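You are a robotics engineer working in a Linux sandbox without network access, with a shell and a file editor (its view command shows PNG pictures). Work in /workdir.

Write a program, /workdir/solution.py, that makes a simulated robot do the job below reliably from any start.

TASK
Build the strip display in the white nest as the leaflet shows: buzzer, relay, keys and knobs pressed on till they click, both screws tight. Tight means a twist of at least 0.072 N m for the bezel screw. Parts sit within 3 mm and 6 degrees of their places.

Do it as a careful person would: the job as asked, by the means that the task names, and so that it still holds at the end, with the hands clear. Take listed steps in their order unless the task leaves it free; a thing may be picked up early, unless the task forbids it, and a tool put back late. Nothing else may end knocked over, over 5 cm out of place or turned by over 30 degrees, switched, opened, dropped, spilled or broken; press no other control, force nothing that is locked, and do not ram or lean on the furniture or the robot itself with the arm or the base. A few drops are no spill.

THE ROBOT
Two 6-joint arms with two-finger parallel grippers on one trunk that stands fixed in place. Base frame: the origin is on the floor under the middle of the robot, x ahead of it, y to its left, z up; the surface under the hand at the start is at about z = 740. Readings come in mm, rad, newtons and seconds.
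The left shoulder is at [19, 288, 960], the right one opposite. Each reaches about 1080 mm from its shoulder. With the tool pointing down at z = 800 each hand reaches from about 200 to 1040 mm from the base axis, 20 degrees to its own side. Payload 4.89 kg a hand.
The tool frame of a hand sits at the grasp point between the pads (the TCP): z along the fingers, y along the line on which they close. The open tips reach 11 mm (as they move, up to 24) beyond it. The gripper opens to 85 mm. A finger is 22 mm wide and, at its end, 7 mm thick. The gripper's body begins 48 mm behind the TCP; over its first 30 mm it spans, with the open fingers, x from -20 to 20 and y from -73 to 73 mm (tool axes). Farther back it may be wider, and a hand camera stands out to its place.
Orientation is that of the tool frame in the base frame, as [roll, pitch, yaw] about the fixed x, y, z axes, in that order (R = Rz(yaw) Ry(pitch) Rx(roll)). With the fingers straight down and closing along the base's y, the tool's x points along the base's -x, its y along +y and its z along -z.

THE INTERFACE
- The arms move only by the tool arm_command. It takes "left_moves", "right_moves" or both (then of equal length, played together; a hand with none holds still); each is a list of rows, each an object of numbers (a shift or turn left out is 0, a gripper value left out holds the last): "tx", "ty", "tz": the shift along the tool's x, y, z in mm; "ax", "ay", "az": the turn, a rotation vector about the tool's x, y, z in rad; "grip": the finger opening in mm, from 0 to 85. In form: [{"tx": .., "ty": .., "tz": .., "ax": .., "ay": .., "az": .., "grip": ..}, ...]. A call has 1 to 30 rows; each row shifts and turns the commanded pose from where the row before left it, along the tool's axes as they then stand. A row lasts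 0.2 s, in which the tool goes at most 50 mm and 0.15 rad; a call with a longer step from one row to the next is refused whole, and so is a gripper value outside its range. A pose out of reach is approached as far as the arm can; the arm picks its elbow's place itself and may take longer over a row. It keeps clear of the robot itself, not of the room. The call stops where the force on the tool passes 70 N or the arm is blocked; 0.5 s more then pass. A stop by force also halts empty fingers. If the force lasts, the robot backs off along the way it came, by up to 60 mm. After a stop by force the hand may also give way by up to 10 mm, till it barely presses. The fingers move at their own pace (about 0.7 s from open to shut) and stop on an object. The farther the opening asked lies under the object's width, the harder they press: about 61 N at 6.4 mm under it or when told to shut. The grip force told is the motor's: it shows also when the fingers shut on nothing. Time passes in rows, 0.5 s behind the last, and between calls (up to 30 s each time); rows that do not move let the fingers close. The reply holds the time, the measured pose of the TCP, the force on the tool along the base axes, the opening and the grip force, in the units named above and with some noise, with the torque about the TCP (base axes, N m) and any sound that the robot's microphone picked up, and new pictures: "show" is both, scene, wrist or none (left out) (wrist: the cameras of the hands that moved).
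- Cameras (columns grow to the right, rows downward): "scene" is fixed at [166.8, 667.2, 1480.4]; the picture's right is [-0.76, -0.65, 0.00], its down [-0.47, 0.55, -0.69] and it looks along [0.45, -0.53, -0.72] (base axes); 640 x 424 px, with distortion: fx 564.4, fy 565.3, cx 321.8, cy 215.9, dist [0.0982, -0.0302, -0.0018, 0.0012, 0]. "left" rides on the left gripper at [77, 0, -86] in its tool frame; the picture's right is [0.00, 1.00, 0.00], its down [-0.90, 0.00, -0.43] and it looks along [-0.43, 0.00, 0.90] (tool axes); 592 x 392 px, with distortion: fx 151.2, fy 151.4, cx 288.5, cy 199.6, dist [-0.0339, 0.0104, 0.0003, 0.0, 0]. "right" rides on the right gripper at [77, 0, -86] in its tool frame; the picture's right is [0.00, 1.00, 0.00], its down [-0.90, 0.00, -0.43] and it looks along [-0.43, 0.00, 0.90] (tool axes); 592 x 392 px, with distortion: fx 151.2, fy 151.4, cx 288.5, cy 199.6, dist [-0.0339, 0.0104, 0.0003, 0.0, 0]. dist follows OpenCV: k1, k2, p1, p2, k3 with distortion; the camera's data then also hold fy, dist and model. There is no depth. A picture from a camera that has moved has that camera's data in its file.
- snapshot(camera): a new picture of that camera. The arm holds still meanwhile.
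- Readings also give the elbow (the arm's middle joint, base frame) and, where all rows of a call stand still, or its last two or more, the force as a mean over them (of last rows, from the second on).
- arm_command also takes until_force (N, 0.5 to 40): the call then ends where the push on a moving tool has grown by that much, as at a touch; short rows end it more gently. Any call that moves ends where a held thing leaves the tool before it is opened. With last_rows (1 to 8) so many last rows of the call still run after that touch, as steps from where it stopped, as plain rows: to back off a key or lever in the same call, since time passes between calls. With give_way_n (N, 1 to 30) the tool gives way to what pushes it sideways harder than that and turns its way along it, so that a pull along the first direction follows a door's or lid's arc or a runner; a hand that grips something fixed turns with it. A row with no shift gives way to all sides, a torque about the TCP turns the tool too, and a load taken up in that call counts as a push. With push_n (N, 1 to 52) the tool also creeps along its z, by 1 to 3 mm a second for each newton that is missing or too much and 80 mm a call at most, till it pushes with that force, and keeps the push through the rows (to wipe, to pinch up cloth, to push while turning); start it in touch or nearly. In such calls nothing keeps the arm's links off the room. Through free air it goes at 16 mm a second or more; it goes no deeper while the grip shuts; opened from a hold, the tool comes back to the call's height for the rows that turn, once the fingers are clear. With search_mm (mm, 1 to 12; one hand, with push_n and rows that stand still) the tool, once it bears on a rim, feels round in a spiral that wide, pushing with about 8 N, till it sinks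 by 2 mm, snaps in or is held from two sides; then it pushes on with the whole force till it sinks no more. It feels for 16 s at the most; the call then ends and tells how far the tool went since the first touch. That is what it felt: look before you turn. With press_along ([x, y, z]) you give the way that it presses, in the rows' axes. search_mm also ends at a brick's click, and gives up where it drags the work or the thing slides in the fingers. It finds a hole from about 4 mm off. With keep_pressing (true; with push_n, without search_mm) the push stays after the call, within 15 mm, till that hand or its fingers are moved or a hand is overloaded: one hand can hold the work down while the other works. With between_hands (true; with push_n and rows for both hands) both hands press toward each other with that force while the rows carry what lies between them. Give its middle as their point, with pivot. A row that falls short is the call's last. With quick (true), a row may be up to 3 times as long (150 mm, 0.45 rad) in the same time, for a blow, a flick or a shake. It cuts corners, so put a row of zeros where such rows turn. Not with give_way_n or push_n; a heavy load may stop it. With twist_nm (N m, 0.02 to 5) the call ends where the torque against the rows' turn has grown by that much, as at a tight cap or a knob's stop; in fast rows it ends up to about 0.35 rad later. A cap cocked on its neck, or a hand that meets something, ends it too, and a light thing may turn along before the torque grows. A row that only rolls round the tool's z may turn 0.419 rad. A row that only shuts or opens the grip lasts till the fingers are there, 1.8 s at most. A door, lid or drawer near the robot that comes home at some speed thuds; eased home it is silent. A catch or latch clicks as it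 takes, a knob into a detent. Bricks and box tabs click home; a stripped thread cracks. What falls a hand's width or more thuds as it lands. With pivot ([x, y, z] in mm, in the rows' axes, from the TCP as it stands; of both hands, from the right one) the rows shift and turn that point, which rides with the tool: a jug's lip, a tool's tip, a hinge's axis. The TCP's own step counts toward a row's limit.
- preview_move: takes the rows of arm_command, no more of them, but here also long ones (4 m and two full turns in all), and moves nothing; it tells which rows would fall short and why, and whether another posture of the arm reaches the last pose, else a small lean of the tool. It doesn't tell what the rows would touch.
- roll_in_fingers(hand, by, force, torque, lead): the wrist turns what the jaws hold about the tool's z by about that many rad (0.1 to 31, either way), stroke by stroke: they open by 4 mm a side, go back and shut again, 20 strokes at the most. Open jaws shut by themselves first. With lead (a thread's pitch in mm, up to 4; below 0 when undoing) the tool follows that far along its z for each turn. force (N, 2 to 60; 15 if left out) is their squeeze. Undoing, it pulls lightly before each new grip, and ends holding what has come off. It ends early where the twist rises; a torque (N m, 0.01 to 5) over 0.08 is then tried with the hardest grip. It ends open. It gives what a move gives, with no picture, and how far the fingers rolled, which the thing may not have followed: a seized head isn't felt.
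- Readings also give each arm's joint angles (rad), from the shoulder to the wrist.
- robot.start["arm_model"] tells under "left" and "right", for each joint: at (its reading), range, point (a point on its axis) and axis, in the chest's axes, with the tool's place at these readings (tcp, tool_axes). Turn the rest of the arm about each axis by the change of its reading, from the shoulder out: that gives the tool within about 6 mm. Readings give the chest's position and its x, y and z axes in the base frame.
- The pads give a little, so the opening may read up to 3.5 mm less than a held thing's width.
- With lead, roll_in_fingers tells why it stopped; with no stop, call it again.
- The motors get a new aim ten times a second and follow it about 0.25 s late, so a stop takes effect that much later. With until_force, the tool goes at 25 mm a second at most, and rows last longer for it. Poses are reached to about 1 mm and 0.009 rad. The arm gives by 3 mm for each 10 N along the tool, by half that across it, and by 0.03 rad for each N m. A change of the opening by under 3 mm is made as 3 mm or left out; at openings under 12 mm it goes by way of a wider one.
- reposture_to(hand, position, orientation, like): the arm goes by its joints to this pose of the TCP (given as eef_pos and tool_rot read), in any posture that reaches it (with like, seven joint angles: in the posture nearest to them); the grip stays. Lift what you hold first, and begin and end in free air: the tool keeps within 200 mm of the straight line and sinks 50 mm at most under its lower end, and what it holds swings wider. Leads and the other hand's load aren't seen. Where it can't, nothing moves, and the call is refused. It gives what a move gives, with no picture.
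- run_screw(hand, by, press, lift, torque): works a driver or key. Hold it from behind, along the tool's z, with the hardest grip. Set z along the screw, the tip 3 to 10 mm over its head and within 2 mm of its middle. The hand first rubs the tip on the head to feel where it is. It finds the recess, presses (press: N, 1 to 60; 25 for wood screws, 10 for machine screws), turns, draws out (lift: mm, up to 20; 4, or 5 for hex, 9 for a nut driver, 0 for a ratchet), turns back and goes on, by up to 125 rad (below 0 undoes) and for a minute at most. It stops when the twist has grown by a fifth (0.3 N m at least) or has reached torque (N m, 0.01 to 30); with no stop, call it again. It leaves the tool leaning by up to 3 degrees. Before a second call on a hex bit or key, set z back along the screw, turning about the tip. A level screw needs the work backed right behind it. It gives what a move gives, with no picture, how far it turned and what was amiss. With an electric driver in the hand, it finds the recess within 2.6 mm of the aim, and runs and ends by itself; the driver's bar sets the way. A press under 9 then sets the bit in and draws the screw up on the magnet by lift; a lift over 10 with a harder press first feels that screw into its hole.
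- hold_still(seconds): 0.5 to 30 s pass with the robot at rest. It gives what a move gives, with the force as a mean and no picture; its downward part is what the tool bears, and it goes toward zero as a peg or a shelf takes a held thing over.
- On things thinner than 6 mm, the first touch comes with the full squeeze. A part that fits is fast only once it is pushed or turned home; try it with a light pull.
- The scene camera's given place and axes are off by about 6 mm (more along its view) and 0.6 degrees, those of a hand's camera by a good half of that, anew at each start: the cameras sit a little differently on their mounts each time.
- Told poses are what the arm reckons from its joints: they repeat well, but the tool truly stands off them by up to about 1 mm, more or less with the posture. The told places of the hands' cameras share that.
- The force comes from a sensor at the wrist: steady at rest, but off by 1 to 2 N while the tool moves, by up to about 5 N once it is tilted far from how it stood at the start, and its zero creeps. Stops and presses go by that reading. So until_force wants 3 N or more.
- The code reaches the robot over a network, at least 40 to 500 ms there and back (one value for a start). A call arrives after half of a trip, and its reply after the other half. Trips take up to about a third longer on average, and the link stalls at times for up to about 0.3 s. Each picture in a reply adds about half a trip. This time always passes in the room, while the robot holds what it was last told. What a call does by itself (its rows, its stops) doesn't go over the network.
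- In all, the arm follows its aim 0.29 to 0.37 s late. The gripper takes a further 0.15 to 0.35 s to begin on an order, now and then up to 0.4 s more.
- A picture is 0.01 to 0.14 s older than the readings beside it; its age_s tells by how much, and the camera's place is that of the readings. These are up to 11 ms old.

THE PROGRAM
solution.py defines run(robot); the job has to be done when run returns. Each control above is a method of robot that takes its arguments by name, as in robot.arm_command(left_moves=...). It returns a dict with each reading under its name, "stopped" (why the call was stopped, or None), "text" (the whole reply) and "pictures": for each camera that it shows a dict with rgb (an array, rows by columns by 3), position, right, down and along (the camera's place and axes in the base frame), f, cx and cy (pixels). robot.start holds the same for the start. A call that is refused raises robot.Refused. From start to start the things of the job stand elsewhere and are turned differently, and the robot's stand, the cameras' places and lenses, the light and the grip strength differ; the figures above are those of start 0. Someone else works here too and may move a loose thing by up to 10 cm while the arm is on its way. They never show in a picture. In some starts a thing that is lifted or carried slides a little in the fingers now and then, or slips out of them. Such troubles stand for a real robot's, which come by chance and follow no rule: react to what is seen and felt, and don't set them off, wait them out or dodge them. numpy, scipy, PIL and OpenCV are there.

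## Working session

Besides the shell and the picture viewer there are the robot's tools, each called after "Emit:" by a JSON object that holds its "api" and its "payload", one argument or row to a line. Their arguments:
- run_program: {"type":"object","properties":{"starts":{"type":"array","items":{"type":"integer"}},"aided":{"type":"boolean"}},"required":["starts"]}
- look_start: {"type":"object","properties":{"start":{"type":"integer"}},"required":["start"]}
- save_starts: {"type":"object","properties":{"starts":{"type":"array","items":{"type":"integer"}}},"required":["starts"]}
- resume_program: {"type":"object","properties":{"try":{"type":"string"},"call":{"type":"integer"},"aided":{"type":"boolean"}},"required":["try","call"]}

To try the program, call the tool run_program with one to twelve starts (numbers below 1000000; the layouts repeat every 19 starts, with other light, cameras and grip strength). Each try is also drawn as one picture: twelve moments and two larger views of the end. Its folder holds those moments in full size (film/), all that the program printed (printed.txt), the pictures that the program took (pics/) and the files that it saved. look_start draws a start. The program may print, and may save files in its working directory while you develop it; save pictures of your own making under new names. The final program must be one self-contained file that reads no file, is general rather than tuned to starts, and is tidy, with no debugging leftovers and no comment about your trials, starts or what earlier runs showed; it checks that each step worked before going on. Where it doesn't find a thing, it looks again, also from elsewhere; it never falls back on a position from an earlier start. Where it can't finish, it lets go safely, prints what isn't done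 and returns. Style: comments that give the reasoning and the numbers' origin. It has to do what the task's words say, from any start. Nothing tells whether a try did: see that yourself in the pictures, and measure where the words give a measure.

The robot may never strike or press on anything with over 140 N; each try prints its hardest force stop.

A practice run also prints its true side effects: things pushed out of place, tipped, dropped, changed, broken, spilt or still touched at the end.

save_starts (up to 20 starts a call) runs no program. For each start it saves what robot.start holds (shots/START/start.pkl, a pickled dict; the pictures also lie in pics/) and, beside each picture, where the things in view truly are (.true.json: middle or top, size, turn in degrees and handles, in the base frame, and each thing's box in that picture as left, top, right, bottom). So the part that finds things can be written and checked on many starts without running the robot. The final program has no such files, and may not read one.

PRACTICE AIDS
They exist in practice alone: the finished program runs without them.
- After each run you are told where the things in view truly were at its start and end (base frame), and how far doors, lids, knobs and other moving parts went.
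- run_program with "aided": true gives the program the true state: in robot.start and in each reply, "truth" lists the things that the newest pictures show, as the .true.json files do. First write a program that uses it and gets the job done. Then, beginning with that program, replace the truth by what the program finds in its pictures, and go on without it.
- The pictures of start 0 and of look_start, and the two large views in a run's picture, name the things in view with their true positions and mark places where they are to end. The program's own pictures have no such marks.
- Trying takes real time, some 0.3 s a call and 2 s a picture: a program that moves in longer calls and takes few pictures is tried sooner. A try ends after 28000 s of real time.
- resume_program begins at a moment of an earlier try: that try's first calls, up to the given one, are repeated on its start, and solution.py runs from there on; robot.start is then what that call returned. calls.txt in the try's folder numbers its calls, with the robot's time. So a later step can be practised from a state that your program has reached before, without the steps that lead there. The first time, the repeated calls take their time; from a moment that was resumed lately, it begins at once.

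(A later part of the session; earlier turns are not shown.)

```bash
cd /workdir; cat dev/s7_job.py
```

```text
# ----------------------------------------------------------------------------------------------
# The job
# ----------------------------------------------------------------------------------------------

@dataclass
class Seat:
    kind: str
    base: str               # what it is placed by
    pose: np.ndarray        # in the base's axes
    entry: float            # off its line, it first meets something this far above its seat
    snaps: bool = False
    part: Thing = None      # once it is put on
    clicked: bool = False   # for a screw: the driver's clutch has clicked on it

    @property
    def name(self):
        return f"the {self.kind} at {self.pose[0, 3]:.0f}, {self.pose[1, 3]:.0f} mm from the strip's middle"


TIGHT = 0.072


def leaflet_seats():
    """The parts' seats in the leaflet's order.

    The white key comes last of the keys, or the fingers would find no room for the others. A screw is let go with
    its tip 3 mm into its boss, and slides on down to the thread."""
    return [
        Seat("housing", "nest", at(z=NEST_TOP), 5), Seat("board", "housing", at(z=8.7), 19.5),
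        Seat("buzzer", "board", at(BUZZER_PEG, 0, 2), 5.5, True), Seat("relay", "board", at(RELAY_PEG, 0, 2), 5, True),
        *(Seat(key, "board", at(x, y, 4.3), 6.5, True) for key, (x, y) in SWITCHES.items()),
        *(Seat("spacer", "housing", at(x, y, 10.7), 17.5) for x, y in PINS),
        Seat("screen", "housing", at(SCREEN_X, 0, 22), 6), Seat("bezel", "housing", at(z=8.2), 35),
        *(Seat("screw", "bezel", at(x, 0, 18.8), 6) for x in (-SCREW_X, SCREW_X)),
        *(Seat("knob", "bezel", at(x, 0, 25.4), 9.6, True) for x in (-SHAFT_X, SHAFT_X)),
    ]


class Job(Hands):
    def __init__(self, robot):
        super().__init__(robot)
        self.work_views = []        # the last pictures of the work as it should be
        self.driver_rest = None     # how the driver stood in its block

    def survey(self):
        """Finds the table and the things on it, and calibrates both hands."""
        views = []
        for arm in self.arms:
            arm.aim, arm.offset = shifted(arm.aim, arm.offset), np.zeros(3)
        for arm in self.arms:       # the tallest thing, the leaflet, ends 265 mm above the table
            arm.move(at(*arm.aim[:2, 3], max(arm.aim[2, 3], 1045)) @ DOWN, grip=85)
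            arm.move(arm.home)
        for arm in self.arms:
            for x, y in ((700, 400), (700, 130), (430, 130), (430, 420)):
                arm.move(at(x, arm.sign * y, 1045) @ DOWN, look=True)
                views.append(arm.view)
            arm.move(arm.home)
        self.map_room(views)
        for arm in self.arms[::-1]:
            self.calibrate(arm, first=arm is self.arms[1])
        nest = self.room.built[0]
        self.map_room(views, nest)

    def map_room(self, views, nest=None):
        room = self.room
        room.outline, room.large, room.small, room.built = find_table(views), [], [], [nest] if nest else []
        for kind in LARGE:
            if not room.get(kind):
                room.find_large(kind, views)
        for kind in LARGE:
            if not room.get(kind) and not self.search(kind, np.array([560, 0, TABLE])) and kind in ("nest", "block"):
                raise Stuck(f"the {kind} isn't found")
        if not nest:
            room.built = [room.get("nest")]
            room.large.remove(room.built[0])
        for view in views:
            room.see(view)
        log("room", [(t.kind, *t.middle[:2].round().tolist()) for t in room.things])

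    def calibrate(self, arm, first):
        """Finds how the camera sits on the hand, from five pictures of the empty nest and a touch on it.

        The first arm places the nest; what the other sees differently becomes that arm's offset."""
        nest = self.room.built[0]
        yaw = heading(nest.pose[:3, 0])
        views = []
        for along, turn, height in ((-80, 1, 150), (80, 1, 150), (40, 0, 150), (0, 1, 215), (-40, 2, 150)):
            yaws = yaw + turn * PI / 2 + np.array([0, -0.3, 0.3])
            for share in (1, 0):
                with suppress(NoWay):
                    views.append(self.look_at(apply(nest.pose, (share * along, 0, 14)), height, [arm], yaws, leans=(0,)))
                    break
        self.go(arm, nest.pose @ at(z=NEST_TOP + 8 + tip_length(0), yaw=PI / 2) @ DOWN, gap=0)
        if not arm.feel_down(14, 5) or len(views) < 3:
            raise Trouble("the nest can't be felt and seen")
        low = arm.pose[2, 3] - tip_length(0) - NEST_TOP - TABLE

        def scene(values, guess):
            mount, pose = guess @ frame(values[:3], values[3:6]), shifted(nest.pose, (*values[6:8], low))
            return [(view, nest.shape, inv(view.tool @ mount) @ pose @ at(yaw=values[8]), [(view.hand, inv(mount))])
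                    for view in views]

        # A camera sits up to 10 mm off along its view: too far for one fit to be sure of the right edges.
        guesses = [TOLD_MOUNT @ at(z=z) for z in (0, -7, 7)]
        fits = [fit(partial(scene, guess=guess), [4, 4, 4, 0.01, 0.01, 0.01, 10, 10, 0.05], (12, 12, 8, 8, 5, 3, 2, 1.5))
                for guess in guesses]
        found, guess = max(zip(fits, guesses), key=lambda pair: pair[0].share)
        log("calibration", arm.side, found.values[:3], 1000 * found.values[3:6], found.values[6:], low, found.share, len(views))
        if found.share < 0.85:
            arm.rise(30)
            raise Trouble("the nest's edges don't fit its pictures")
        arm.mount = guess @ frame(found.values[:3], found.values[3:6])
        if first:
            nest.pose = shifted(nest.pose, (*found.values[6:8], 0)) @ at(yaw=found.values[8])
        arm.offset = np.r_[(0, 0) if first else found.values[6:8], low]
        arm.aim = shifted(arm.aim, -arm.offset)
        arm.rise(30)

    def sight_work(self, view):
        """Places the work anew by a picture. Gives whether enough of it shows.

        It has a millimetre of play in the nest. Each fit starts from the middle of that, so errors don't add up."""
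        nest, *work = self.room.built
        centring = nest.pose @ at(z=NEST_TOP) @ inv(work[0].pose) if work else np.eye(4)
        work = work or [nest]
        before = [thing.pose for thing in work]
        for thing in work:
            thing.pose = centring @ thing.pose
        motion, found = align([thing for thing in work if thing.kind in LARGE], [view], self.room.things,
                              on_plane(1, 0.008), (3, 2, 1.5, 1.5))
        motion[2, 3] = 0
        log("  work", found.values[:3], round(1000 * found.values[5], 1), round(found.share, 2), found.count)
        shows = found.share > 0.4 and found.count > 60 and size(found.values[:2]) < 3
        for thing, pose in zip(work, before):
            thing.pose = motion @ thing.pose if shows else pose
        return shows

    def sight_load(self, arm):
        """Places a large load anew in the fingers. The pads fix it sideways; it may slide down and swing."""
        best, best_score = None, 0.65
        pads = arm.pose @ at(z=tip_length(arm.gap) - 4)
        for swing, slide in product((0, -0.08, 0.08, -0.16, 0.16), (0, 4, 8, 12)):
            thing = Thing(arm.load.kind, raised(pads @ pitched(swing) @ inv(pads) @ arm.load.pose, -slide))
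            motion, found = align([thing], [arm.view], [], (1.5, 0.5, 2, 0.005, 0.03, 0.02), (3, 2.5, 1.5, 1.5), arm.pose)
            score = found.share - 0.003 * slide - 0.5 * abs(swing)      # the likelier pose wins a near tie
            if score > best_score:
                log("  load", thing.kind, swing, slide, found.values[:3], 1000 * found.values[3:], round(found.share, 2), found.count)
                best, best_score = motion @ thing.pose, score
            if best_score > 0.88:
                break
        if best is None:
            raise Trouble(f"the {arm.load.kind} has slid in the fingers")
        arm.load.pose, arm.hold = best, inv(arm.pose) @ best

    def lower_into(self, arm, seat, local):
        """Brings the load down onto its seat, at that pose in the base's axes. Feels for it where it sticks."""
        base, large, screw = self.room.get(seat.base), arm.load.radius > 20, seat.kind == "screw"

        def over(height):
            return raised(base.pose @ local @ inv(arm.hold), seat.entry + height)

        def stands_high():
            return arm.load.pose[2, 3] - (base.pose @ local)[2, 3] > (3 if seat.snaps else 1.2 if screw else 2)

        if large:
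            # A large part hides the work, so that is looked at from beside it.
            side = base.pose[:3, 1] * np.sign((arm.load.middle - base.middle) @ base.pose[:3, 1])
            for shift in (80 * side, -80 * side):
                with suppress(NoWay):
                    self.go(arm, shifted(over(13), shift), look=True)
                    self.sight_work(arm.view)
                    self.sight_load(arm)
                    break
        for _ in range(2):
            self.go(arm, over(13), look=True)
            if large:
                self.sight_load(arm)
            if not self.sight_work(arm.view) and not large:
                raise Trouble("the work doesn't show as it should")
            if screw:
                # Held by its head, a screw swings over when its tip is dragged: it is lifted from spot to spot.
                # A millimetre below its seat, the pads would meet the bezel.
                for shift in sorted(grid((0, 0), 2, 1, 0).reshape(-1, 3), key=size)[:21]:
                    arm.move(shifted(over(4), shift), 4)
                    arm.feel_down(seat.entry + 4, 5)
                    log("  at", (inv(base.pose @ local) @ arm.load.pose)[:3, 3], arm.force)
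                    if not stands_high():
                        return
            else:
                arm.move(over(7), 4)
                arm.feel_down(seat.entry + 8.5, 8 if large else 6)
                log("  at", (inv(base.pose @ local) @ arm.load.pose)[:3, 3], arm.force)
                if stands_high() and large:
                    arm.push(10)
                    log("  at", (inv(base.pose @ local) @ arm.load.pose)[:3, 3], arm.force)
                if stands_high():
                    arm.push(10, search_mm=3)
                    log("  searched", (inv(base.pose @ local) @ arm.load.pose)[:3, 3])
                if seat.snaps and not arm.clicked and not stands_high():
                    arm.push(0.75 * arm.squeeze)        # pushed harder than it is gripped, a part slides in the fingers
                if (seat.snaps and arm.clicked) or not stands_high():
                    return
            arm.rise(over(13)[2, 3] - arm.aim[2, 3], 8)
        raise Trouble(f"the {seat.kind} doesn't go onto its seat")

    def press_home(self, arm, thing):
        """Presses on a part's top with the shut finger tips, which can't slip as a grip does."""
        grip = Grip(pinch(0, thing.shape.bounds[1][2] + 1), 0, 0)
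        poses = [thing.pose @ turn for turn in turns_of("knob")]
        cost, roll = self.costs(arm, grip, poses, thing)
        tool = poses[np.argmin(np.minimum(cost, 20) + 0.12 * abs(roll - arm.posture(arm.aim[None])[2]))] @ grip.hold
        self.go(arm, raised(tool, 8), gap=0)
        arm.feel_down(11)
        for force in (30, 50):      # push fits take 45 N at most
            if not arm.clicked:
                arm.push(force, 8)
        log("  pressed", arm.clicked, arm.pose[2, 3] - tool[2, 3] + 1, arm.force)
        arm.rise(30, 5, until_force=30)     # after a hard push, the arm may end up to 16 mm short of its aim
        arm.resume()

    def look_over_work(self):
        """Two pictures of the whole work, from above its two halves."""
        nest = self.room.built[0]
        yaws = heading(nest.pose[:3, 1]) + np.array([0, PI, -0.4, 0.4, PI - 0.4, PI + 0.4])
        ends = sorted((apply(nest.pose, (x, 0, 30)) for x in (-55, 55)), key=lambda end: size(end - self.arm.aim[:3, 3]))
        return [self.look_at(end, 175, yaws=yaws) for end in ends]

    def check_work(self, views):
        """No hand may come near work that has left its nest. In it, three quarters of its edges show, or more."""
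        work = [thing for thing in self.room.built[1:] if thing.kind in LARGE]
        found = align(work, views, self.room.things, on_plane(1, 0.008), (3, 2, 1.5, 1.5))[1]
        log("  check", round(found.share, 2))
        if found.share < 0.55:
            raise Trouble("the work doesn't lie in its nest as it should")

    def sits(self, thing, views):
        """Whether the pictures show a part where it was put."""
        if thing.radius < 20:
            self.sight_work(min(views, key=lambda view: size(view.eye - thing.middle)))
        motion, found = align([thing], views, self.room.things, (1.5, 1.5, 1.5, 0.03, 0.01, 0.02), axes=thing.pose)
        moved = apply(motion, thing.middle) - thing.middle
        log("  inspect", thing.kind, moved, 1000 * found.values[3:], round(found.share, 2), found.count)
        if thing.radius < 20:
            return found.share > 0.55 and size(moved) < 3
        if found.share < 0.7 or size(apply(motion, thing.corners) - thing.corners).max() > 3.5:
            return False
        thing.pose = shifted(thing.pose, (*moved[:2], 0)) @ at(yaw=found.values[5])
        return True

    def put_on(self, seat):
        base = self.room.get(seat.base)
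        plan = self.fetch(seat.kind, [base.pose @ seat.pose @ turn for turn in turns_of(seat.kind)])
        arm, local = plan.arm, inv(base.pose) @ plan.goal
        arm.sounds = ""
        self.lower_into(arm, seat, local)
        seat.part = self.release(arm, plan.grip.gap)
        seat.part.pose = base.pose @ local @ at(z=-5 * (seat.kind == "screw"))
        self.room.built.append(seat.part)

    def install(self, seat):
        """Puts a part on and checks it. Called again after a trouble, it goes on from where it was."""
        if seat.part is None:
            self.put_on(seat)
        if seat.snaps and not seat.clicked:
            if not self.arm.clicked:
                self.press_home(self.arm, seat.part)
            seat.clicked = self.arm.clicked
        views = self.look_over_work()
        if not (self.sits(seat.part, views) and not seat.snaps or seat.clicked):
            self.room.forget(seat.part)
            self.arm.lost, seat.part = seat.part, None
            raise Trouble(f"the {seat.kind} doesn't sit as it should")
        self.check_work(views)
        self.work_views = views
        for view in views:
            self.notice(view)

    def take_driver(self, holes):
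        """Picks up the electric driver with a hand that can take it to these holes."""
        block, driver = self.room.get("block"), self.room.get("driver")
        view = self.look_at(driver.middle + (0, 0, 110), 340, self.arms[::-1], back=(60,))
        block.pose, quality = place_again(block, view, self.room.things)
        log("  block", block.pose[:3, 3], quality)
        if quality < 0.6:
            self.search("block", block.middle)
            raise Trouble("the tool block isn't where it was")
        driver.pose = at(*apply(block.pose, (-DRIVER_X, 0, DRIVER_TIP)), heading(driver.pose[:3, 0]))
        driver.pose, quality = place_again(driver, view, self.room.things)
        log("  driver", driver.pose[:3, 3], quality)
        grips = [Grip(plain_grips(driver)[0].hold, 42, 62)]
        plans = [[self.choose(driver, grips, [hole @ turn for turn in turns_of("knob")], arms=[arm]) for hole in holes]
                 for arm in self.arms]
        if not any(map(all, plans)):
            raise Stuck("no hand can take the driver to the screws")
        self.take(driver, min(filter(all, plans), key=lambda both: sum(plan.cost for plan in both))[0])
        self.driver_rest = at(-DRIVER_X, yaw=round(heading((inv(block.pose) @ driver.pose)[:3, 0]) / PI) * PI)

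    def aim_driver(self, arm, place, height):
        """Takes the driver, upright, to that height over a place, and places it anew in the fingers."""
        grip, poses = Grip(inv(arm.hold), 42, 42), [at(*place) @ turn for turn in turns_of("knob")]
        cost, roll = self.costs(arm, grip, [raised(pose, height) for pose in poses], arm.load)
        pose = poses[np.argmin(np.minimum(cost, 20) + abs(roll - arm.posture(arm.aim[None])[2]) + abs(roll) / 2)]
        self.go(arm, raised(pose, height) @ inv(arm.hold), look=True)
        self.sight_load(arm)
        return pose

    def drive(self, arm, screw):
        """Drives a screw in till the driver's clutch clicks. Gives whether it is tight.

        The twist that stays on the bit is at most what the clutch let through, and it fades. Where it doesn't
        prove the screw tight, the clutch has to click a second time."""
        head, clicks = apply(screw.pose, (0, 0, 20)), 0
        for shift in (0, 0, 2, -2):        # the tip's place is least sure toward the camera
            pose = self.aim_driver(arm, head, 16)
            arm.move(raised(pose, 5 - 5 * clicks) @ inv(arm.hold) @ at(shift), 4)
            slack, arm.sounds = arm.twist(), ""
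            # The clutch lets go at about 0.09 N m; the limit given lies above that, and only guards the thread.
            arm.take(self.robot.run_screw(hand=arm.side, by=60, press=10, lift=4, torque=0.12))
            arm.resume()
            loaded = arm.moment[2]
            # The screw goes 5 mm down, and the bit 3 mm into its head.
            clicks += arm.clicked and arm.load.pose[2, 3] < head[2] - 5
            log("  screw", arm.reply["stopped"], arm.sounds, slack, loaded, arm.force, arm.load.pose[:3, 3] - head, arm.reply["clock"])
            # The twist jams the bit in the head, and it would lift the work: turn back first.
            for _ in range(3):
                if arm.moment[2] - slack > 0.03:
                    arm.move(arm.aim @ at(yaw=-0.009))
                    arm.rest(3)
            arm.rise(10, 1.5)
            twist = loaded - (slack + arm.twist()) / 2      # the sensor's zero creeps
            log("  twist", twist, arm.moment[2], arm.force)
            arm.rise(15, 5)
            if clicks > (twist < TIGHT):
                print(f"A screw is tight: the clutch has clicked, and {twist:.3f} N m stayed on the bit.")
                return True
        return False

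    def put_driver_back(self, arm):
        """Stands the driver in its hole in the block again, turned as it was."""
        block = self.room.get("block")

        def over(height):
            return raised(block.pose @ self.driver_rest, height) @ inv(arm.hold)

        self.go(arm, over(84), look=True)
        self.sight_load(arm)
        block.pose, quality = place_again(block, arm.view, self.room.things)
        log("  block", block.pose[:3, 3], quality)
        arm.move(over(76), 4)
        if arm.feel_down(12):
            log("  on block", (inv(block.pose) @ arm.load.pose)[:3, 3])
            arm.push(6, search_mm=4)
        for _ in range(3):      # the shaft rubs in its hole, and that may end a move early
            if not arm.move(over(DRIVER_TIP + 6), 4, until_force=8):
                break
        arm.feel_down(10)
        log("  driver back", (inv(block.pose) @ arm.load.pose)[:3, 3], arm.force)
        if arm.load.pose[2, 3] > TABLE + DRIVER_TIP + 12:
            arm.rise(over(84)[2, 3] - arm.aim[2, 3], 8)
            raise Trouble("the driver doesn't go into its hole")
        self.room.add(self.release(arm, 62))

    def tighten(self, seats):
        loose = [seat for seat in seats if seat.kind == "screw" and not seat.clicked]
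        if loose:
            self.take_driver([raised(seat.part.pose, 28) for seat in loose])
            for seat in loose:
                seat.clicked = self.drive(self.arm, seat.part)
                seat.part.pose = raised(seat.part.pose, -5 * seat.clicked)
            self.put_driver_back(self.arm)
        if not all(seat.clicked for seat in loose):
            raise Trouble("a screw isn't tight")

    def recover(self, lost):
        """Finds a part that has gone astray. A small one that lies on the work is taken off it."""
        def on_table():
            return sum(thing.kind == lost.kind and not thing.hemmed for thing in self.room.small)

        if lost.radius > 20:
            return self.find_again(lost.kind, lost.middle)
        nest = self.room.built[0]
        self.room.small = [thing for thing in self.room.small if not thing.on_work]
        before = on_table()
        self.notice(self.look_at(lost.middle, 220))
        if on_table() <= before and nest.distance(np.r_[lost.middle[:2], TABLE][None])[0] < 150:
            pairs = []
            for view in self.work_views:
                self.go(view.arm, view.tool, 85, look=True)
                pairs.append((view, view.arm.view))
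            stray = find_stray(lost.kind, pairs, nest)
            if stray and stray.on_work:
                log("  stray", stray.middle, stray.pose[:3, 2])
                self.room.add(stray)
                self.move_aside(stray)

    def let_go(self, arm):
        """Empties a hand: the driver goes back into its block, a part down on a free place."""
        arm.rise(20, 10)
        if arm.load.kind == "driver":
            return self.put_driver_back(arm)
        thing = arm.load
        grip = Grip(inv(arm.hold), arm.gap, arm.gap + 10)
        goals = self.table_goals(thing, thing.upright and thing.kind != "screw")
        order = np.argsort(self.costs(arm, grip, goals, thing)[0] + self.jitter(len(goals)))
        clear = (k for k in order[:12] if self.room.route(arm, raised(goals[k] @ inv(arm.hold), 14), arm.gap))
        self.set_down(arm, goals[next(clear, order[0])], grip.gap)

    def attempt(self, step, *arguments):
        """Does a step. After a trouble, it first sets things right and then tries again."""
        for arm in self.arms:
            arm.mishaps = 0
        for self.troubles in range(10):
            try:
                for arm in self.arms:
                    if arm.load:
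                        self.let_go(arm)
                    if arm.lost:
                        self.recover(arm.lost)
                        arm.lost = None
                return step(*arguments)
            except Trouble as trouble:
                print(f"Again, since {trouble}.")
        raise Stuck("it went wrong ten times")


def run(robot):
    job, seats = Job(robot), leaflet_seats()
    steps = [("the survey", job.survey)] + [(seat.name, job.install, seat) for seat in seats]
    steps.insert(-2, ("tightening the screws", job.tighten, seats))     # before the two knobs
    try:
        while steps:
            log("STEP", steps[0][0], job.arm.reply["clock"])
            job.attempt(*steps[0][1:])
            steps.pop(0)
        print("The strip display is built.")
    except (Stuck, robot.Refused) as why:
        print(f"Stopped, since {why}. Not done: {steps[0][0]}, and the {len(steps) - 1} steps after it.")
    try:
        job.attempt(lambda: job.go(job.arm, job.arm.home, gap=85))
    except (Stuck, robot.Refused) as why:
        print(f"The hand isn't clear, since {why}.")
```

```bash
cd /workdir; cat dev/s4_arm.py dev/s5_room.py
```

```text
# ----------------------------------------------------------------------------------------------
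# An arm: its joints, its moves, its camera
# ----------------------------------------------------------------------------------------------

# Fingers straight down, closing along y, the camera on the side of -x.
DOWN = pitched(PI)

# The hand camera in the tool's axes as the robot's description gives it; calibration refines it.
TOLD_MOUNT = np.array([[0, -0.9024, -0.431, 76.8], [1, 0, 0, 0], [0, -0.431, 0.9024, -86.3], [0, 0, 0, 1]])
LINK_RADIUS = 66.0      # the arm's links are 58 mm thick at most; the rest is margin


@cache
def hand_balls(gap):
    """The hand as points and balls (x, y, z, radius) in the tool's axes: fingers, body, camera, flange."""
    points = np.vstack([box_points(box[:3], box[3:], 7 if box[5] > -20 else 14) for box in hand_shape(gap).boxes])
    balls = [(0, 0, -100, 60), (0, 0, -140, 60), (0, 0, -180, 60), (82, 0, -97, 32), (45, 0, -115, 25)]
    return np.vstack([np.c_[points, np.zeros(len(points))], balls])


def row_between(a, b):
    step = inv(a) @ b
    return dict(zip(("tx", "ty", "tz", "ax", "ay", "az"), map(float, np.r_[step[:3, 3], rotvec(step)])))


def poses_between(a, b, step=45.0, turn=0.14, extra_roll=0.0):
    """Poses on the straight way from a to b. The tool leans over by the shortest way and rolls about its
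    own z; extra_roll (a full turn) sends the roll round the other way."""
    z = (inv(a) @ b)[:3, 2]
    lean = unit(np.cross((0, 0, 1), z)) * math.acos(np.clip(z[2], -1, 1))
    roll = rotvec(inv(a @ frame(turn=lean)) @ b)[2] + extra_roll
    shift = b[:3, 3] - a[:3, 3]
    n = max(1, math.ceil(max(size(shift) / step, math.hypot(size(lean), roll) / turn)))
    return [shifted(a @ frame(turn=lean * k / n) @ at(yaw=roll * k / n), shift * k / n) for k in range(1, n + 1)]


class Arm:
    """All poses here are in a frame that both arms share: the told ones less this arm's offset."""

    def __init__(self, robot, side):
        self.robot, self.side = robot, side
        self.mount, self.offset = TOLD_MOUNT.copy(), np.zeros(3)
        self.load = self.hold = None        # the thing in the fingers, and its pose in the tool's axes
        self.lost = None                    # a part that has gone astray, about where it went
        self.sign = 1 if side == "left" else -1
        self.home = at(330, 700 * self.sign, 1100) @ DOWN       # well out of the other arm's way
        self.sounds = ""                    # all that was heard since this was last emptied
        self.mishaps = 0                    # moves that ended short, in the present step
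        model = robot.start["arm_model"][side]
        points, pitch, along = np.array(model["point"]), unit(model["axis"][1]), unit(model["tool_axes"][2])
        self.shoulder = points[0] + robot.start["chest position"]
        self.upper, self.fore = size(np.cross(points[3] - points[1], pitch)), size(points[4] - points[3])
        self.wrist = (points[4] - points[5]) @ pitch, size(np.cross(points[5] - model["tcp"], along))
        self.hand_length = (model["tcp"] - points[5]) @ along
        self.aside = (points[5] - points[0]) @ pitch
        self.take(robot.start)
        self.aim = self.pose        # the commanded pose, from which the next row starts

    def posture(self, poses):
        """For an array of tool poses, with the elbow up: by how many mm each is within easy reach, points along
        the links, and the last joint's angle."""
        along = poses[:, :3, 2]
        centre = poses[:, :3, 3] - self.hand_length * along
        x, y = (centre - self.shoulder)[:, :2].T
        swing = np.arctan2(y, x) - np.arcsin(np.clip(self.aside / np.hypot(x, y), -1, 1))
        out, pitch = np.c_[np.cos(swing), np.sin(swing), 0 * x], np.c_[-np.sin(swing), np.cos(swing), 0 * x]
        tilt = np.cross(along, pitch)
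        second = centre - self.wrist[1] * unit(tilt)
        first = second + self.wrist[0] * pitch
        far, high = ((first - self.shoulder) * out).sum(1), first[:, 2] - self.shoulder[2]
        cosine = (far ** 2 + high ** 2 - self.upper ** 2 - self.fore ** 2) / (2 * self.upper * self.fore)
        bend = np.arccos(np.clip(cosine, -1, 1))
        rise = np.arctan2(high, far) - np.arctan2(self.upper * np.sin(bend), self.fore + self.upper * np.cos(bend))
        fore = out * np.cos(rise)[:, None] + np.outer(np.sin(rise), (0, 0, 1))
        links = [centre, second, (first + second) / 2] + [first - k * self.fore * fore for k in np.linspace(0, 1, 8)]
        roll = np.arctan2((np.cross(tilt, poses[:, :3, 0]) * along).sum(1), -(tilt * poses[:, :3, 0]).sum(1))
        # Clear of the stretched and the folded elbow, the straight wrist and the last joint's stops (3.05), at
        # 200 mm to the rad. The other arm's shoulder and its home are in the way, too.
        spare = 200 * np.min([bend - 0.25, 2.7 - bend, size(tilt) - 0.35, 2.9 - abs(roll)], 0)
        spare = np.min([spare, far - 100, size((centre - self.shoulder * (1, -1, 1))[:, :2]) - 320,
                        self.sign * centre[:, 1] + 420], 0)
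        return spare, np.stack(links, 1), roll

    @property
    def pose(self):
        return shifted(self.told, -self.offset)

    def take(self, reply):
        """Keeps what a reply reads for this arm."""
        self.reply, self.gap = reply, reply[self.side + "_finger_gap"]
        self.force, self.moment = (np.array(reply[self.side + name]) for name in ("_wrist_force", "_moment"))
        self.told = frame(reply[self.side + "_eef_pos"],
                          Rotation.from_euler("xyz", reply[self.side + "_tool_rot"]).as_rotvec())
        self.squeeze = reply[self.side + "_gripper_force"]
        self.sounds += str(reply.get("heard") or "")
        picture = reply["pictures"].get(self.side)
        if picture is not None:
            # The picture tells its axes with a digit more than the tool's angles have.
            axes = np.array([picture["right"], picture["down"], picture["along"]], float).T
            self.told[:3, :3] = Rotation.from_matrix(axes @ TOLD_MOUNT[:3, :3].T).as_matrix()
            self.view = View(picture, self, self.told, self.gap)
        if self.load:
            self.load.pose = self.pose @ self.hold

    @property
    def clicked(self):
        return "snap" in self.sounds or "click" in self.sounds

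    def follow(self, poses, grip=None, grip_row=0, look=False, **options):
        """Sends the tool through these poses, a row each. Gives whether a touch ended that early."""
        poses = list(poses) + ([poses[-1]] if look else [])     # a picture is up to 0.14 s old: rest a row
        while poses:
            now, poses = poses[:30], poses[30:]
            rows = [row_between(a, b) for a, b in zip([self.aim] + now, now)]
            if grip is not None and 0 <= grip_row < len(rows):
                rows[grip_row]["grip"] = float(np.clip(grip, 0, 85))
            grip_row -= len(rows)
            show = {"show": "wrist"} if look and not poses else {}
            start = self.pose[:3, 3]
            far = size(now[-1][:3, 3] - start) > 15
            self.take(self.robot.arm_command(**{self.side + "_moves": rows}, **options, **show))
            self.aim, stop = now[-1].copy(), self.reply["stopped"]
            miss, turn = self.pose[:3, 3] - self.aim[:3, 3], rotvec(self.pose @ inv(self.aim))
            if stop or "push_n" in options or (not options and (size(miss) > 12 or size(turn) > 0.05)):
                self.resume()
                if stop and "left the tool" in stop and self.load:
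                    # The arm goes on for some 80 mm before it stops.
                    self.lost, self.load, back = self.load, None, start - self.pose[:3, 3]
                    self.lost.pose = shifted(self.lost.pose, unit(back) * min(size(back), 80))
                    raise Trouble(f"the {self.lost.kind} has left the fingers")
                if not options:
                    self.mishaps += 1
                    raise Trouble(stop or "the arm fell short of its aim")
                return bool(stop)
            if far and not options:
                # The arm stands within a step of its aim, on either side: lean the book-keeping toward it.
                self.aim[:3, 3] += (0.25 if size(miss) < 2 else 1) * miss
                self.aim[:3, :3] = (frame(turn=0.25 * turn) @ self.aim)[:3, :3]
        return False

    def resume(self):
        """After the robot has chosen its own end pose, the next row starts from there."""
        if size(rotvec(self.pose @ inv(self.aim))) > 0.012:
            self.aim = self.pose
        self.aim[:3, 3] = self.pose[:3, 3]

    def move(self, goal, step=45.0, **options):
        return self.follow(poses_between(self.aim, goal, step), **options)

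    def rise(self, height, step=45.0, **options):
        return self.move(raised(self.aim, height), step, **options)

    def feel_down(self, depth, force=6.0):
        """Goes down at 6 mm a second, by that much or till it touches. Gives whether it did."""
        before = self.force[2]
        # The sensor's noise sets a stop off below 5 N. A touch in the last rows comes too late to stop them.
        return self.rise(-depth, 1.2, until_force=force) or self.force[2] - before > 3

    def rest(self, rows=1, **options):
        return self.follow([self.aim] * rows, **options)

    def twist(self):
        """The torque about the plumb line, as a mean: a single reading scatters by 0.01 N m."""
        readings = []
        for _ in range(4):
            self.rest()
            readings.append(self.moment[2])
        return np.mean(readings)

    def push(self, force, rows=5, **options):
        """Pushes down with that force, and lets up again.

        Under a load the arm gives outward, by a fifth of what it gives upward; a push that leans toward the
        shoulder by as much comes out straight."""
        way = unit((self.shoulder - self.aim[:3, 3]) * (1, 1, 0)) * (0 if options else 0.18) - (0, 0, 1)
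        self.rest(rows, push_n=force, press_along=[float(v) for v in way @ self.aim[:3, :3]], **options)
        log("   push", round(force), self.clicked, self.force, round(self.pose[2, 3], 1), (self.reply["stopped"] or "")[30:90])
        if not self.reply["stopped"]:
            # A stop by force sets the aim on this line, level with the tool. Any other line would drag the work.
            self.move(shifted(self.aim, -6 * way), 1.5, until_force=5)


# ----------------------------------------------------------------------------------------------
# The room: what stands where, and ways through it
# ----------------------------------------------------------------------------------------------

ROOMY = 30.0        # a clearance counts up to this


class Room:
    def __init__(self, arms):
        self.arms, self.outline = arms, None
        self.large, self.small, self.built = [], [], []     # built: the nest and what is in it
        self.doubts = []        # (kind, place) wherever such a thing fitted badly or couldn't be taken

    @property
    def things(self):
        return self.large + self.small + self.built + [arm.load for arm in self.arms if arm.load]

    def get(self, kind):
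        return next((thing for thing in self.built + self.large if thing.kind == kind), None)

    def forget(self, thing):
        for group in (self.large, self.small, self.built):
            if thing in group:
                group.remove(thing)

    def doubt(self, thing):
        return sum(kind == thing.kind and size(place - thing.middle) < 25 for kind, place in self.doubts)

    def nearest(self, kind, point):
        """The nearest of the surest things of that kind, or None. A small one that is doubted twice doesn't count."""
        things = [thing for thing in self.large + [thing for thing in self.small if self.doubt(thing) < 2] if thing.kind == kind]
        return min(things, key=lambda thing: (self.doubt(thing), thing.hemmed, size(thing.middle - point)), default=None)

    def add(self, thing):
        """Notes a thing as resting on the table."""
        (self.small if thing.radius < 20 else self.large).append(thing)
        if thing.kind == "block" and not any(other.kind == "driver" for other in self.things):
            self.large.append(Thing("driver", thing.pose @ at(-DRIVER_X, 0, DRIVER_TIP)))

    def find_large(self, kind, views, **area):
        """Notes a large thing anew from these pictures; gives it, or None where they don't show it."""
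        for old in [thing for thing in self.large if thing.kind == kind or (kind, thing.kind) == ("block", "driver")]:
            self.forget(old)
        thing = find_large(kind, views, self.things, self.outline, **area)
        if thing:
            self.add(thing)
        return thing

    def see(self, view):
        """Brings the small things that the picture shows up to date. Gives the places of strange patches."""
        solid = [thing for thing in self.things if thing not in self.small]
        spots = [spot for spot in find_spots(view, solid, self.outline)
                 if view.slant(np.r_[spot.place, TABLE]) < 1.1 and size(spot.place) < 900]
        for thing in list(self.small):
            rim = np.r_[thing.middle[:2], TABLE] + [(9, 0, 0), (-9, 0, 0), (0, 9, 0), (0, -9, 0)]
            # A screw's shank is under two pixels wide from farther than 300 mm.
            plain = (size(thing.middle - view.eye) < (300 if thing.kind == "screw" else 600) and view.slant(rim).max() < 1
                     and view.shows(rim, [other for other in self.things if other is not thing]).all())
            if plain and not any(size(spot.place - thing.middle[:2]) < 14 for spot in spots):
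                self.small.remove(thing)
        fresh = []
        for spot in sorted(spots, key=lambda spot: -spot.length * spot.width):
            if spot.kind is None or any(size(spot.place - other.middle[:2]) < other.radius + 2 for other in fresh):
                continue
            distance = size(np.r_[spot.place, TABLE] - view.eye) * (3 if spot.cut > 0.1 else 1)
            old = [other for other in self.small if size(spot.place - other.middle[:2]) < 14 and other not in fresh]
            if any(distance > 1.4 * other.seen_from for other in old):
                fresh += old        # a better picture has placed it
                continue
            poses = postures(spot.kind, spot.place, spot.yaw)
            standing = spot.kind in SWITCHES and spot.length < 18
            fresh.append(Thing(spot.kind, poses[-1 if standing else 0], distance, spot.cut > 0.1))
            self.small = [other for other in self.small if other not in old] + fresh[-1:]
        log("   see", [(s.kind, *s.place.round().tolist(), round(s.length), round(s.width)) for s in spots if s.kind or s.strange])
        return [spot.place for spot in spots if spot.strange]

    def clearance(self, arm, poses, gap, skip=(), travel=False, spare=0.0):
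        """For each tool pose, how far hand and arm stay from everything; -1 where the pose is out of reach.

        In travel the load counts too, and the finger tips have to keep off the table like all the rest."""
        poses, balls = np.array(poses), hand_balls(round(gap))
        reach, links, _ = arm.posture(poses)
        easy = reach > spare
        least = np.where(easy, ROOMY, -1.0)
        poses, links = poses[easy], links[easy]
        if travel and arm.load:
            points = apply(arm.hold, box_points(*arm.load.shape.bounds, 10))
            balls = np.vstack([balls, np.c_[points, np.zeros(len(points))]])
        centres = np.concatenate([balls[:, :3] @ poses[:, :3, :3].transpose(0, 2, 1) + poses[:, None, :3, 3], links], 1)
        radii = np.r_[balls[:, 3], np.full(links.shape[1], LINK_RADIUS)]
        tips = np.r_[balls[:, 2] > -5, np.zeros(links.shape[1], bool)] & (not travel)
        room = np.where(tips, ROOMY, centres[..., 2] - radii - TABLE - (8 if travel else 0))
        # A wall rises behind the table, and the robot's own plate ends at x = 197, z = 800.
        room = np.minimum(room, self.outline[:, 2][self.outline[:, 0].argmax()] - centres[..., 0] - radii)
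        room = np.minimum(room, np.maximum(centres[..., 0] - 200, centres[..., 2] - 805) - radii)
        for thing in self.large + self.small + self.built:
            if thing in skip:
                continue
            corners = thing.corners
            rows = np.flatnonzero(box_distance(poses[:, :3, 3], corners.min(0), corners.max(0))
                                  < (900 if corners[:, 2].max() > TABLE + 60 else 330))
            i, j = np.nonzero(centres[rows, :, 2] - radii < corners[:, 2].max() + ROOMY)
            i = rows[i]
            close = box_distance(centres[i, j], corners.min(0), corners.max(0)) - radii[j] < ROOMY
            i, j = i[close], j[close]
            room[i, j] = np.minimum(room[i, j], thing.distance(centres[i, j]) - radii[j])
        least[easy] = np.minimum(room.min(1, initial=ROOMY), ROOMY)
        return least

    def direct_route(self, arm, start, goal, gap, skip):
        """The tool poses of a way, in three legs: up, across as low as is clear, down. Or None."""
        gaps = {round(gap), round(arm.gap)}
        spare = min(arm.posture(start[None])[0][0], 0) - 6      # last corrections may have led past the easy reach
        for floor in (45, 60, 75, 90, 110, 135, 170, 210, 250, 290, 330):
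            first, last = (raised(pose, max(0, TABLE + floor - pose[2, 3])) for pose in (start, goal))
            for extra in (0, 2 * PI, -2 * PI):
                across = np.array([first] + poses_between(first, last, 15, 0.047, extra))
                if (abs(np.diff(arm.posture(across)[2])).max() > 1      # the last joint would pass its stop
                        or any(self.clearance(arm, across, g, skip, True, spare).min() < 12 for g in gaps)):
                    continue
                # The arm follows a third of a second late: a row of rest at a corner keeps it from cutting that.
                up = poses_between(start, first, 30) + [first] if first[2, 3] > start[2, 3] + 1 else []
                down = [last] + poses_between(last, goal, 30) if last[2, 3] > goal[2, 3] else []
                if not down or self.clearance(arm, down, gap, skip, bool(arm.load), spare).min() > 0:
                    return up, poses_between(first, last, extra_roll=extra), down
        return None

    def route(self, arm, goal, gap, skip=()):
        """A way from the arm's aim. Round the robot's trunk or a tall thing, it leads over the middle of its side."""
        legs = self.direct_route(arm, arm.aim, goal, gap, skip)
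        if legs:
            return legs
        via = at(560, 210 * arm.sign, 1045) @ DOWN
        second = self.direct_route(arm, via, goal, gap, skip)
        first = second and self.direct_route(arm, arm.aim, via, arm.gap, skip)
        return first and (sum(first, []) + [via] + second[0], *second[1:])

    def free_spots(self, near, reach):
        """Places on the table with that much room round them, those nearest to a point first."""
        points = grid((600, 0), (400, 480), 20, TABLE + 1).reshape(-1, 3)
        room = inward(self.outline, points)
        for thing in self.large + self.small + self.built:
            # The hand is wider than its fingers, so tall things take more room.
            room = np.minimum(room, thing.distance(points) - (60 if thing.middle[2] > TABLE + 40 else 0))
        points, room = points[room > reach], room[room > reach]
        return points[np.argsort(size(points[:, :2] - near[:2]) - 3 * np.minimum(room, reach + 30))][:, :2]
```

```bash
cd /workdir; cat dev/s0_head.py; cat mk2.sh; ls; ls tries 2>/dev/null | tail
```

```text
"""Builds the strip display in the white nest, in the leaflet's order.

The hand cameras find every thing on the blue table, by its colour against the table's and then by laying
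its edges on the pictures. Each move is checked against a model of the room. Each part is looked at twice
before it is gripped, and checked by depth, sound and picture once it is put on. Units: mm, rad, N."""

import math
from contextlib import suppress
from dataclasses import dataclass
from functools import cache, cached_property, partial
from itertools import islice, product

import cv2
import numpy as np
from scipy import ndimage, optimize
from scipy.spatial.transform import Rotation

PI = math.pi


class Trouble(Exception):
    """A step didn't work as planned; it may be tried again."""


class NoWay(Trouble):
    """An arm can't get to a pose; nothing has moved."""


class Stuck(Exception):
    """A step can't be done."""


# ----------------------------------------------------------------------------------------------
# Rigid motions (4 x 4)
# ----------------------------------------------------------------------------------------------

def frame(shift=(0, 0, 0), turn=(0, 0, 0)):
    """The motion with that shift and that rotation vector."""
    T = np.eye(4)
    T[:3, :3] = cv2.Rodrigues(np.array(turn, float))[0]
    T[:3, 3] = shift
    return T


def at(x=0.0, y=0.0, z=0.0, yaw=0.0):
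    return frame((x, y, z), (0, 0, yaw))


def pitched(angle):
    return frame(turn=(0, angle, 0))


def inv(T):
    out = np.eye(4)
    out[:3, :3] = T[:3, :3].T
    out[:3, 3] = -T[:3, :3].T @ T[:3, 3]
    return out


def apply(T, points):
    return np.asarray(points, float) @ T[:3, :3].T + T[:3, 3]


def shifted(T, shift):
    """T moved along the base axes."""
    out = T.copy()
    out[:3, 3] += shift
    return out


def raised(T, height):
    return shifted(T, (0, 0, height))


def rotvec(T):
    return Rotation.from_matrix(T[:3, :3]).as_rotvec()


def heading(v):
    return math.atan2(v[1], v[0])


def wrap(angle, period=2 * PI):
    return (angle + period / 2) % period - period / 2


def size(v):
    return np.linalg.norm(v, axis=-1)


def unit(v):
    v = np.asarray(v, float)
    return v / np.maximum(size(v), 1e-9)[..., None]


def grid(middle, half, step, z):
    """Points on a level plane: x grows with the row, y with the column."""
    half = np.broadcast_to(half, 2)
    xs, ys = (middle[i] + np.arange(-half[i], half[i] + step / 2, step) for i in (0, 1))
    return np.stack(np.broadcast_arrays(xs[:, None], ys[None], float(z)), -1)


#!/bin/bash
# usage: ./mk2.sh [extra dev files]  -> solution.py with logging and tape;  FINAL=1 ./mk2.sh -> clean file
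cd /workdir/dev
if [ -n "$FINAL" ]; then cat s[0-9]_*.py | grep -vE '^\s*log\(' > ../solution.py; exit; fi
cat s[0-9]_*.py > ../solution.py; printf '\n\n' >> ../solution.py; cat dbg.py "$@" >> ../solution.py
if [ -n "$R" ]; then A="'${R%:*}',${R#*:}"; else A="None"; fi
printf '\nlog=say\n_run=run\ndef run(robot): _run(Tape(robot,%s))\n' "$A" >> ../solution.py
dev
lg
mk.sh
mk2.sh
old
pics
runs
shots
solution.py
start0
sub.py
tc.py
tmp
tv.py
```

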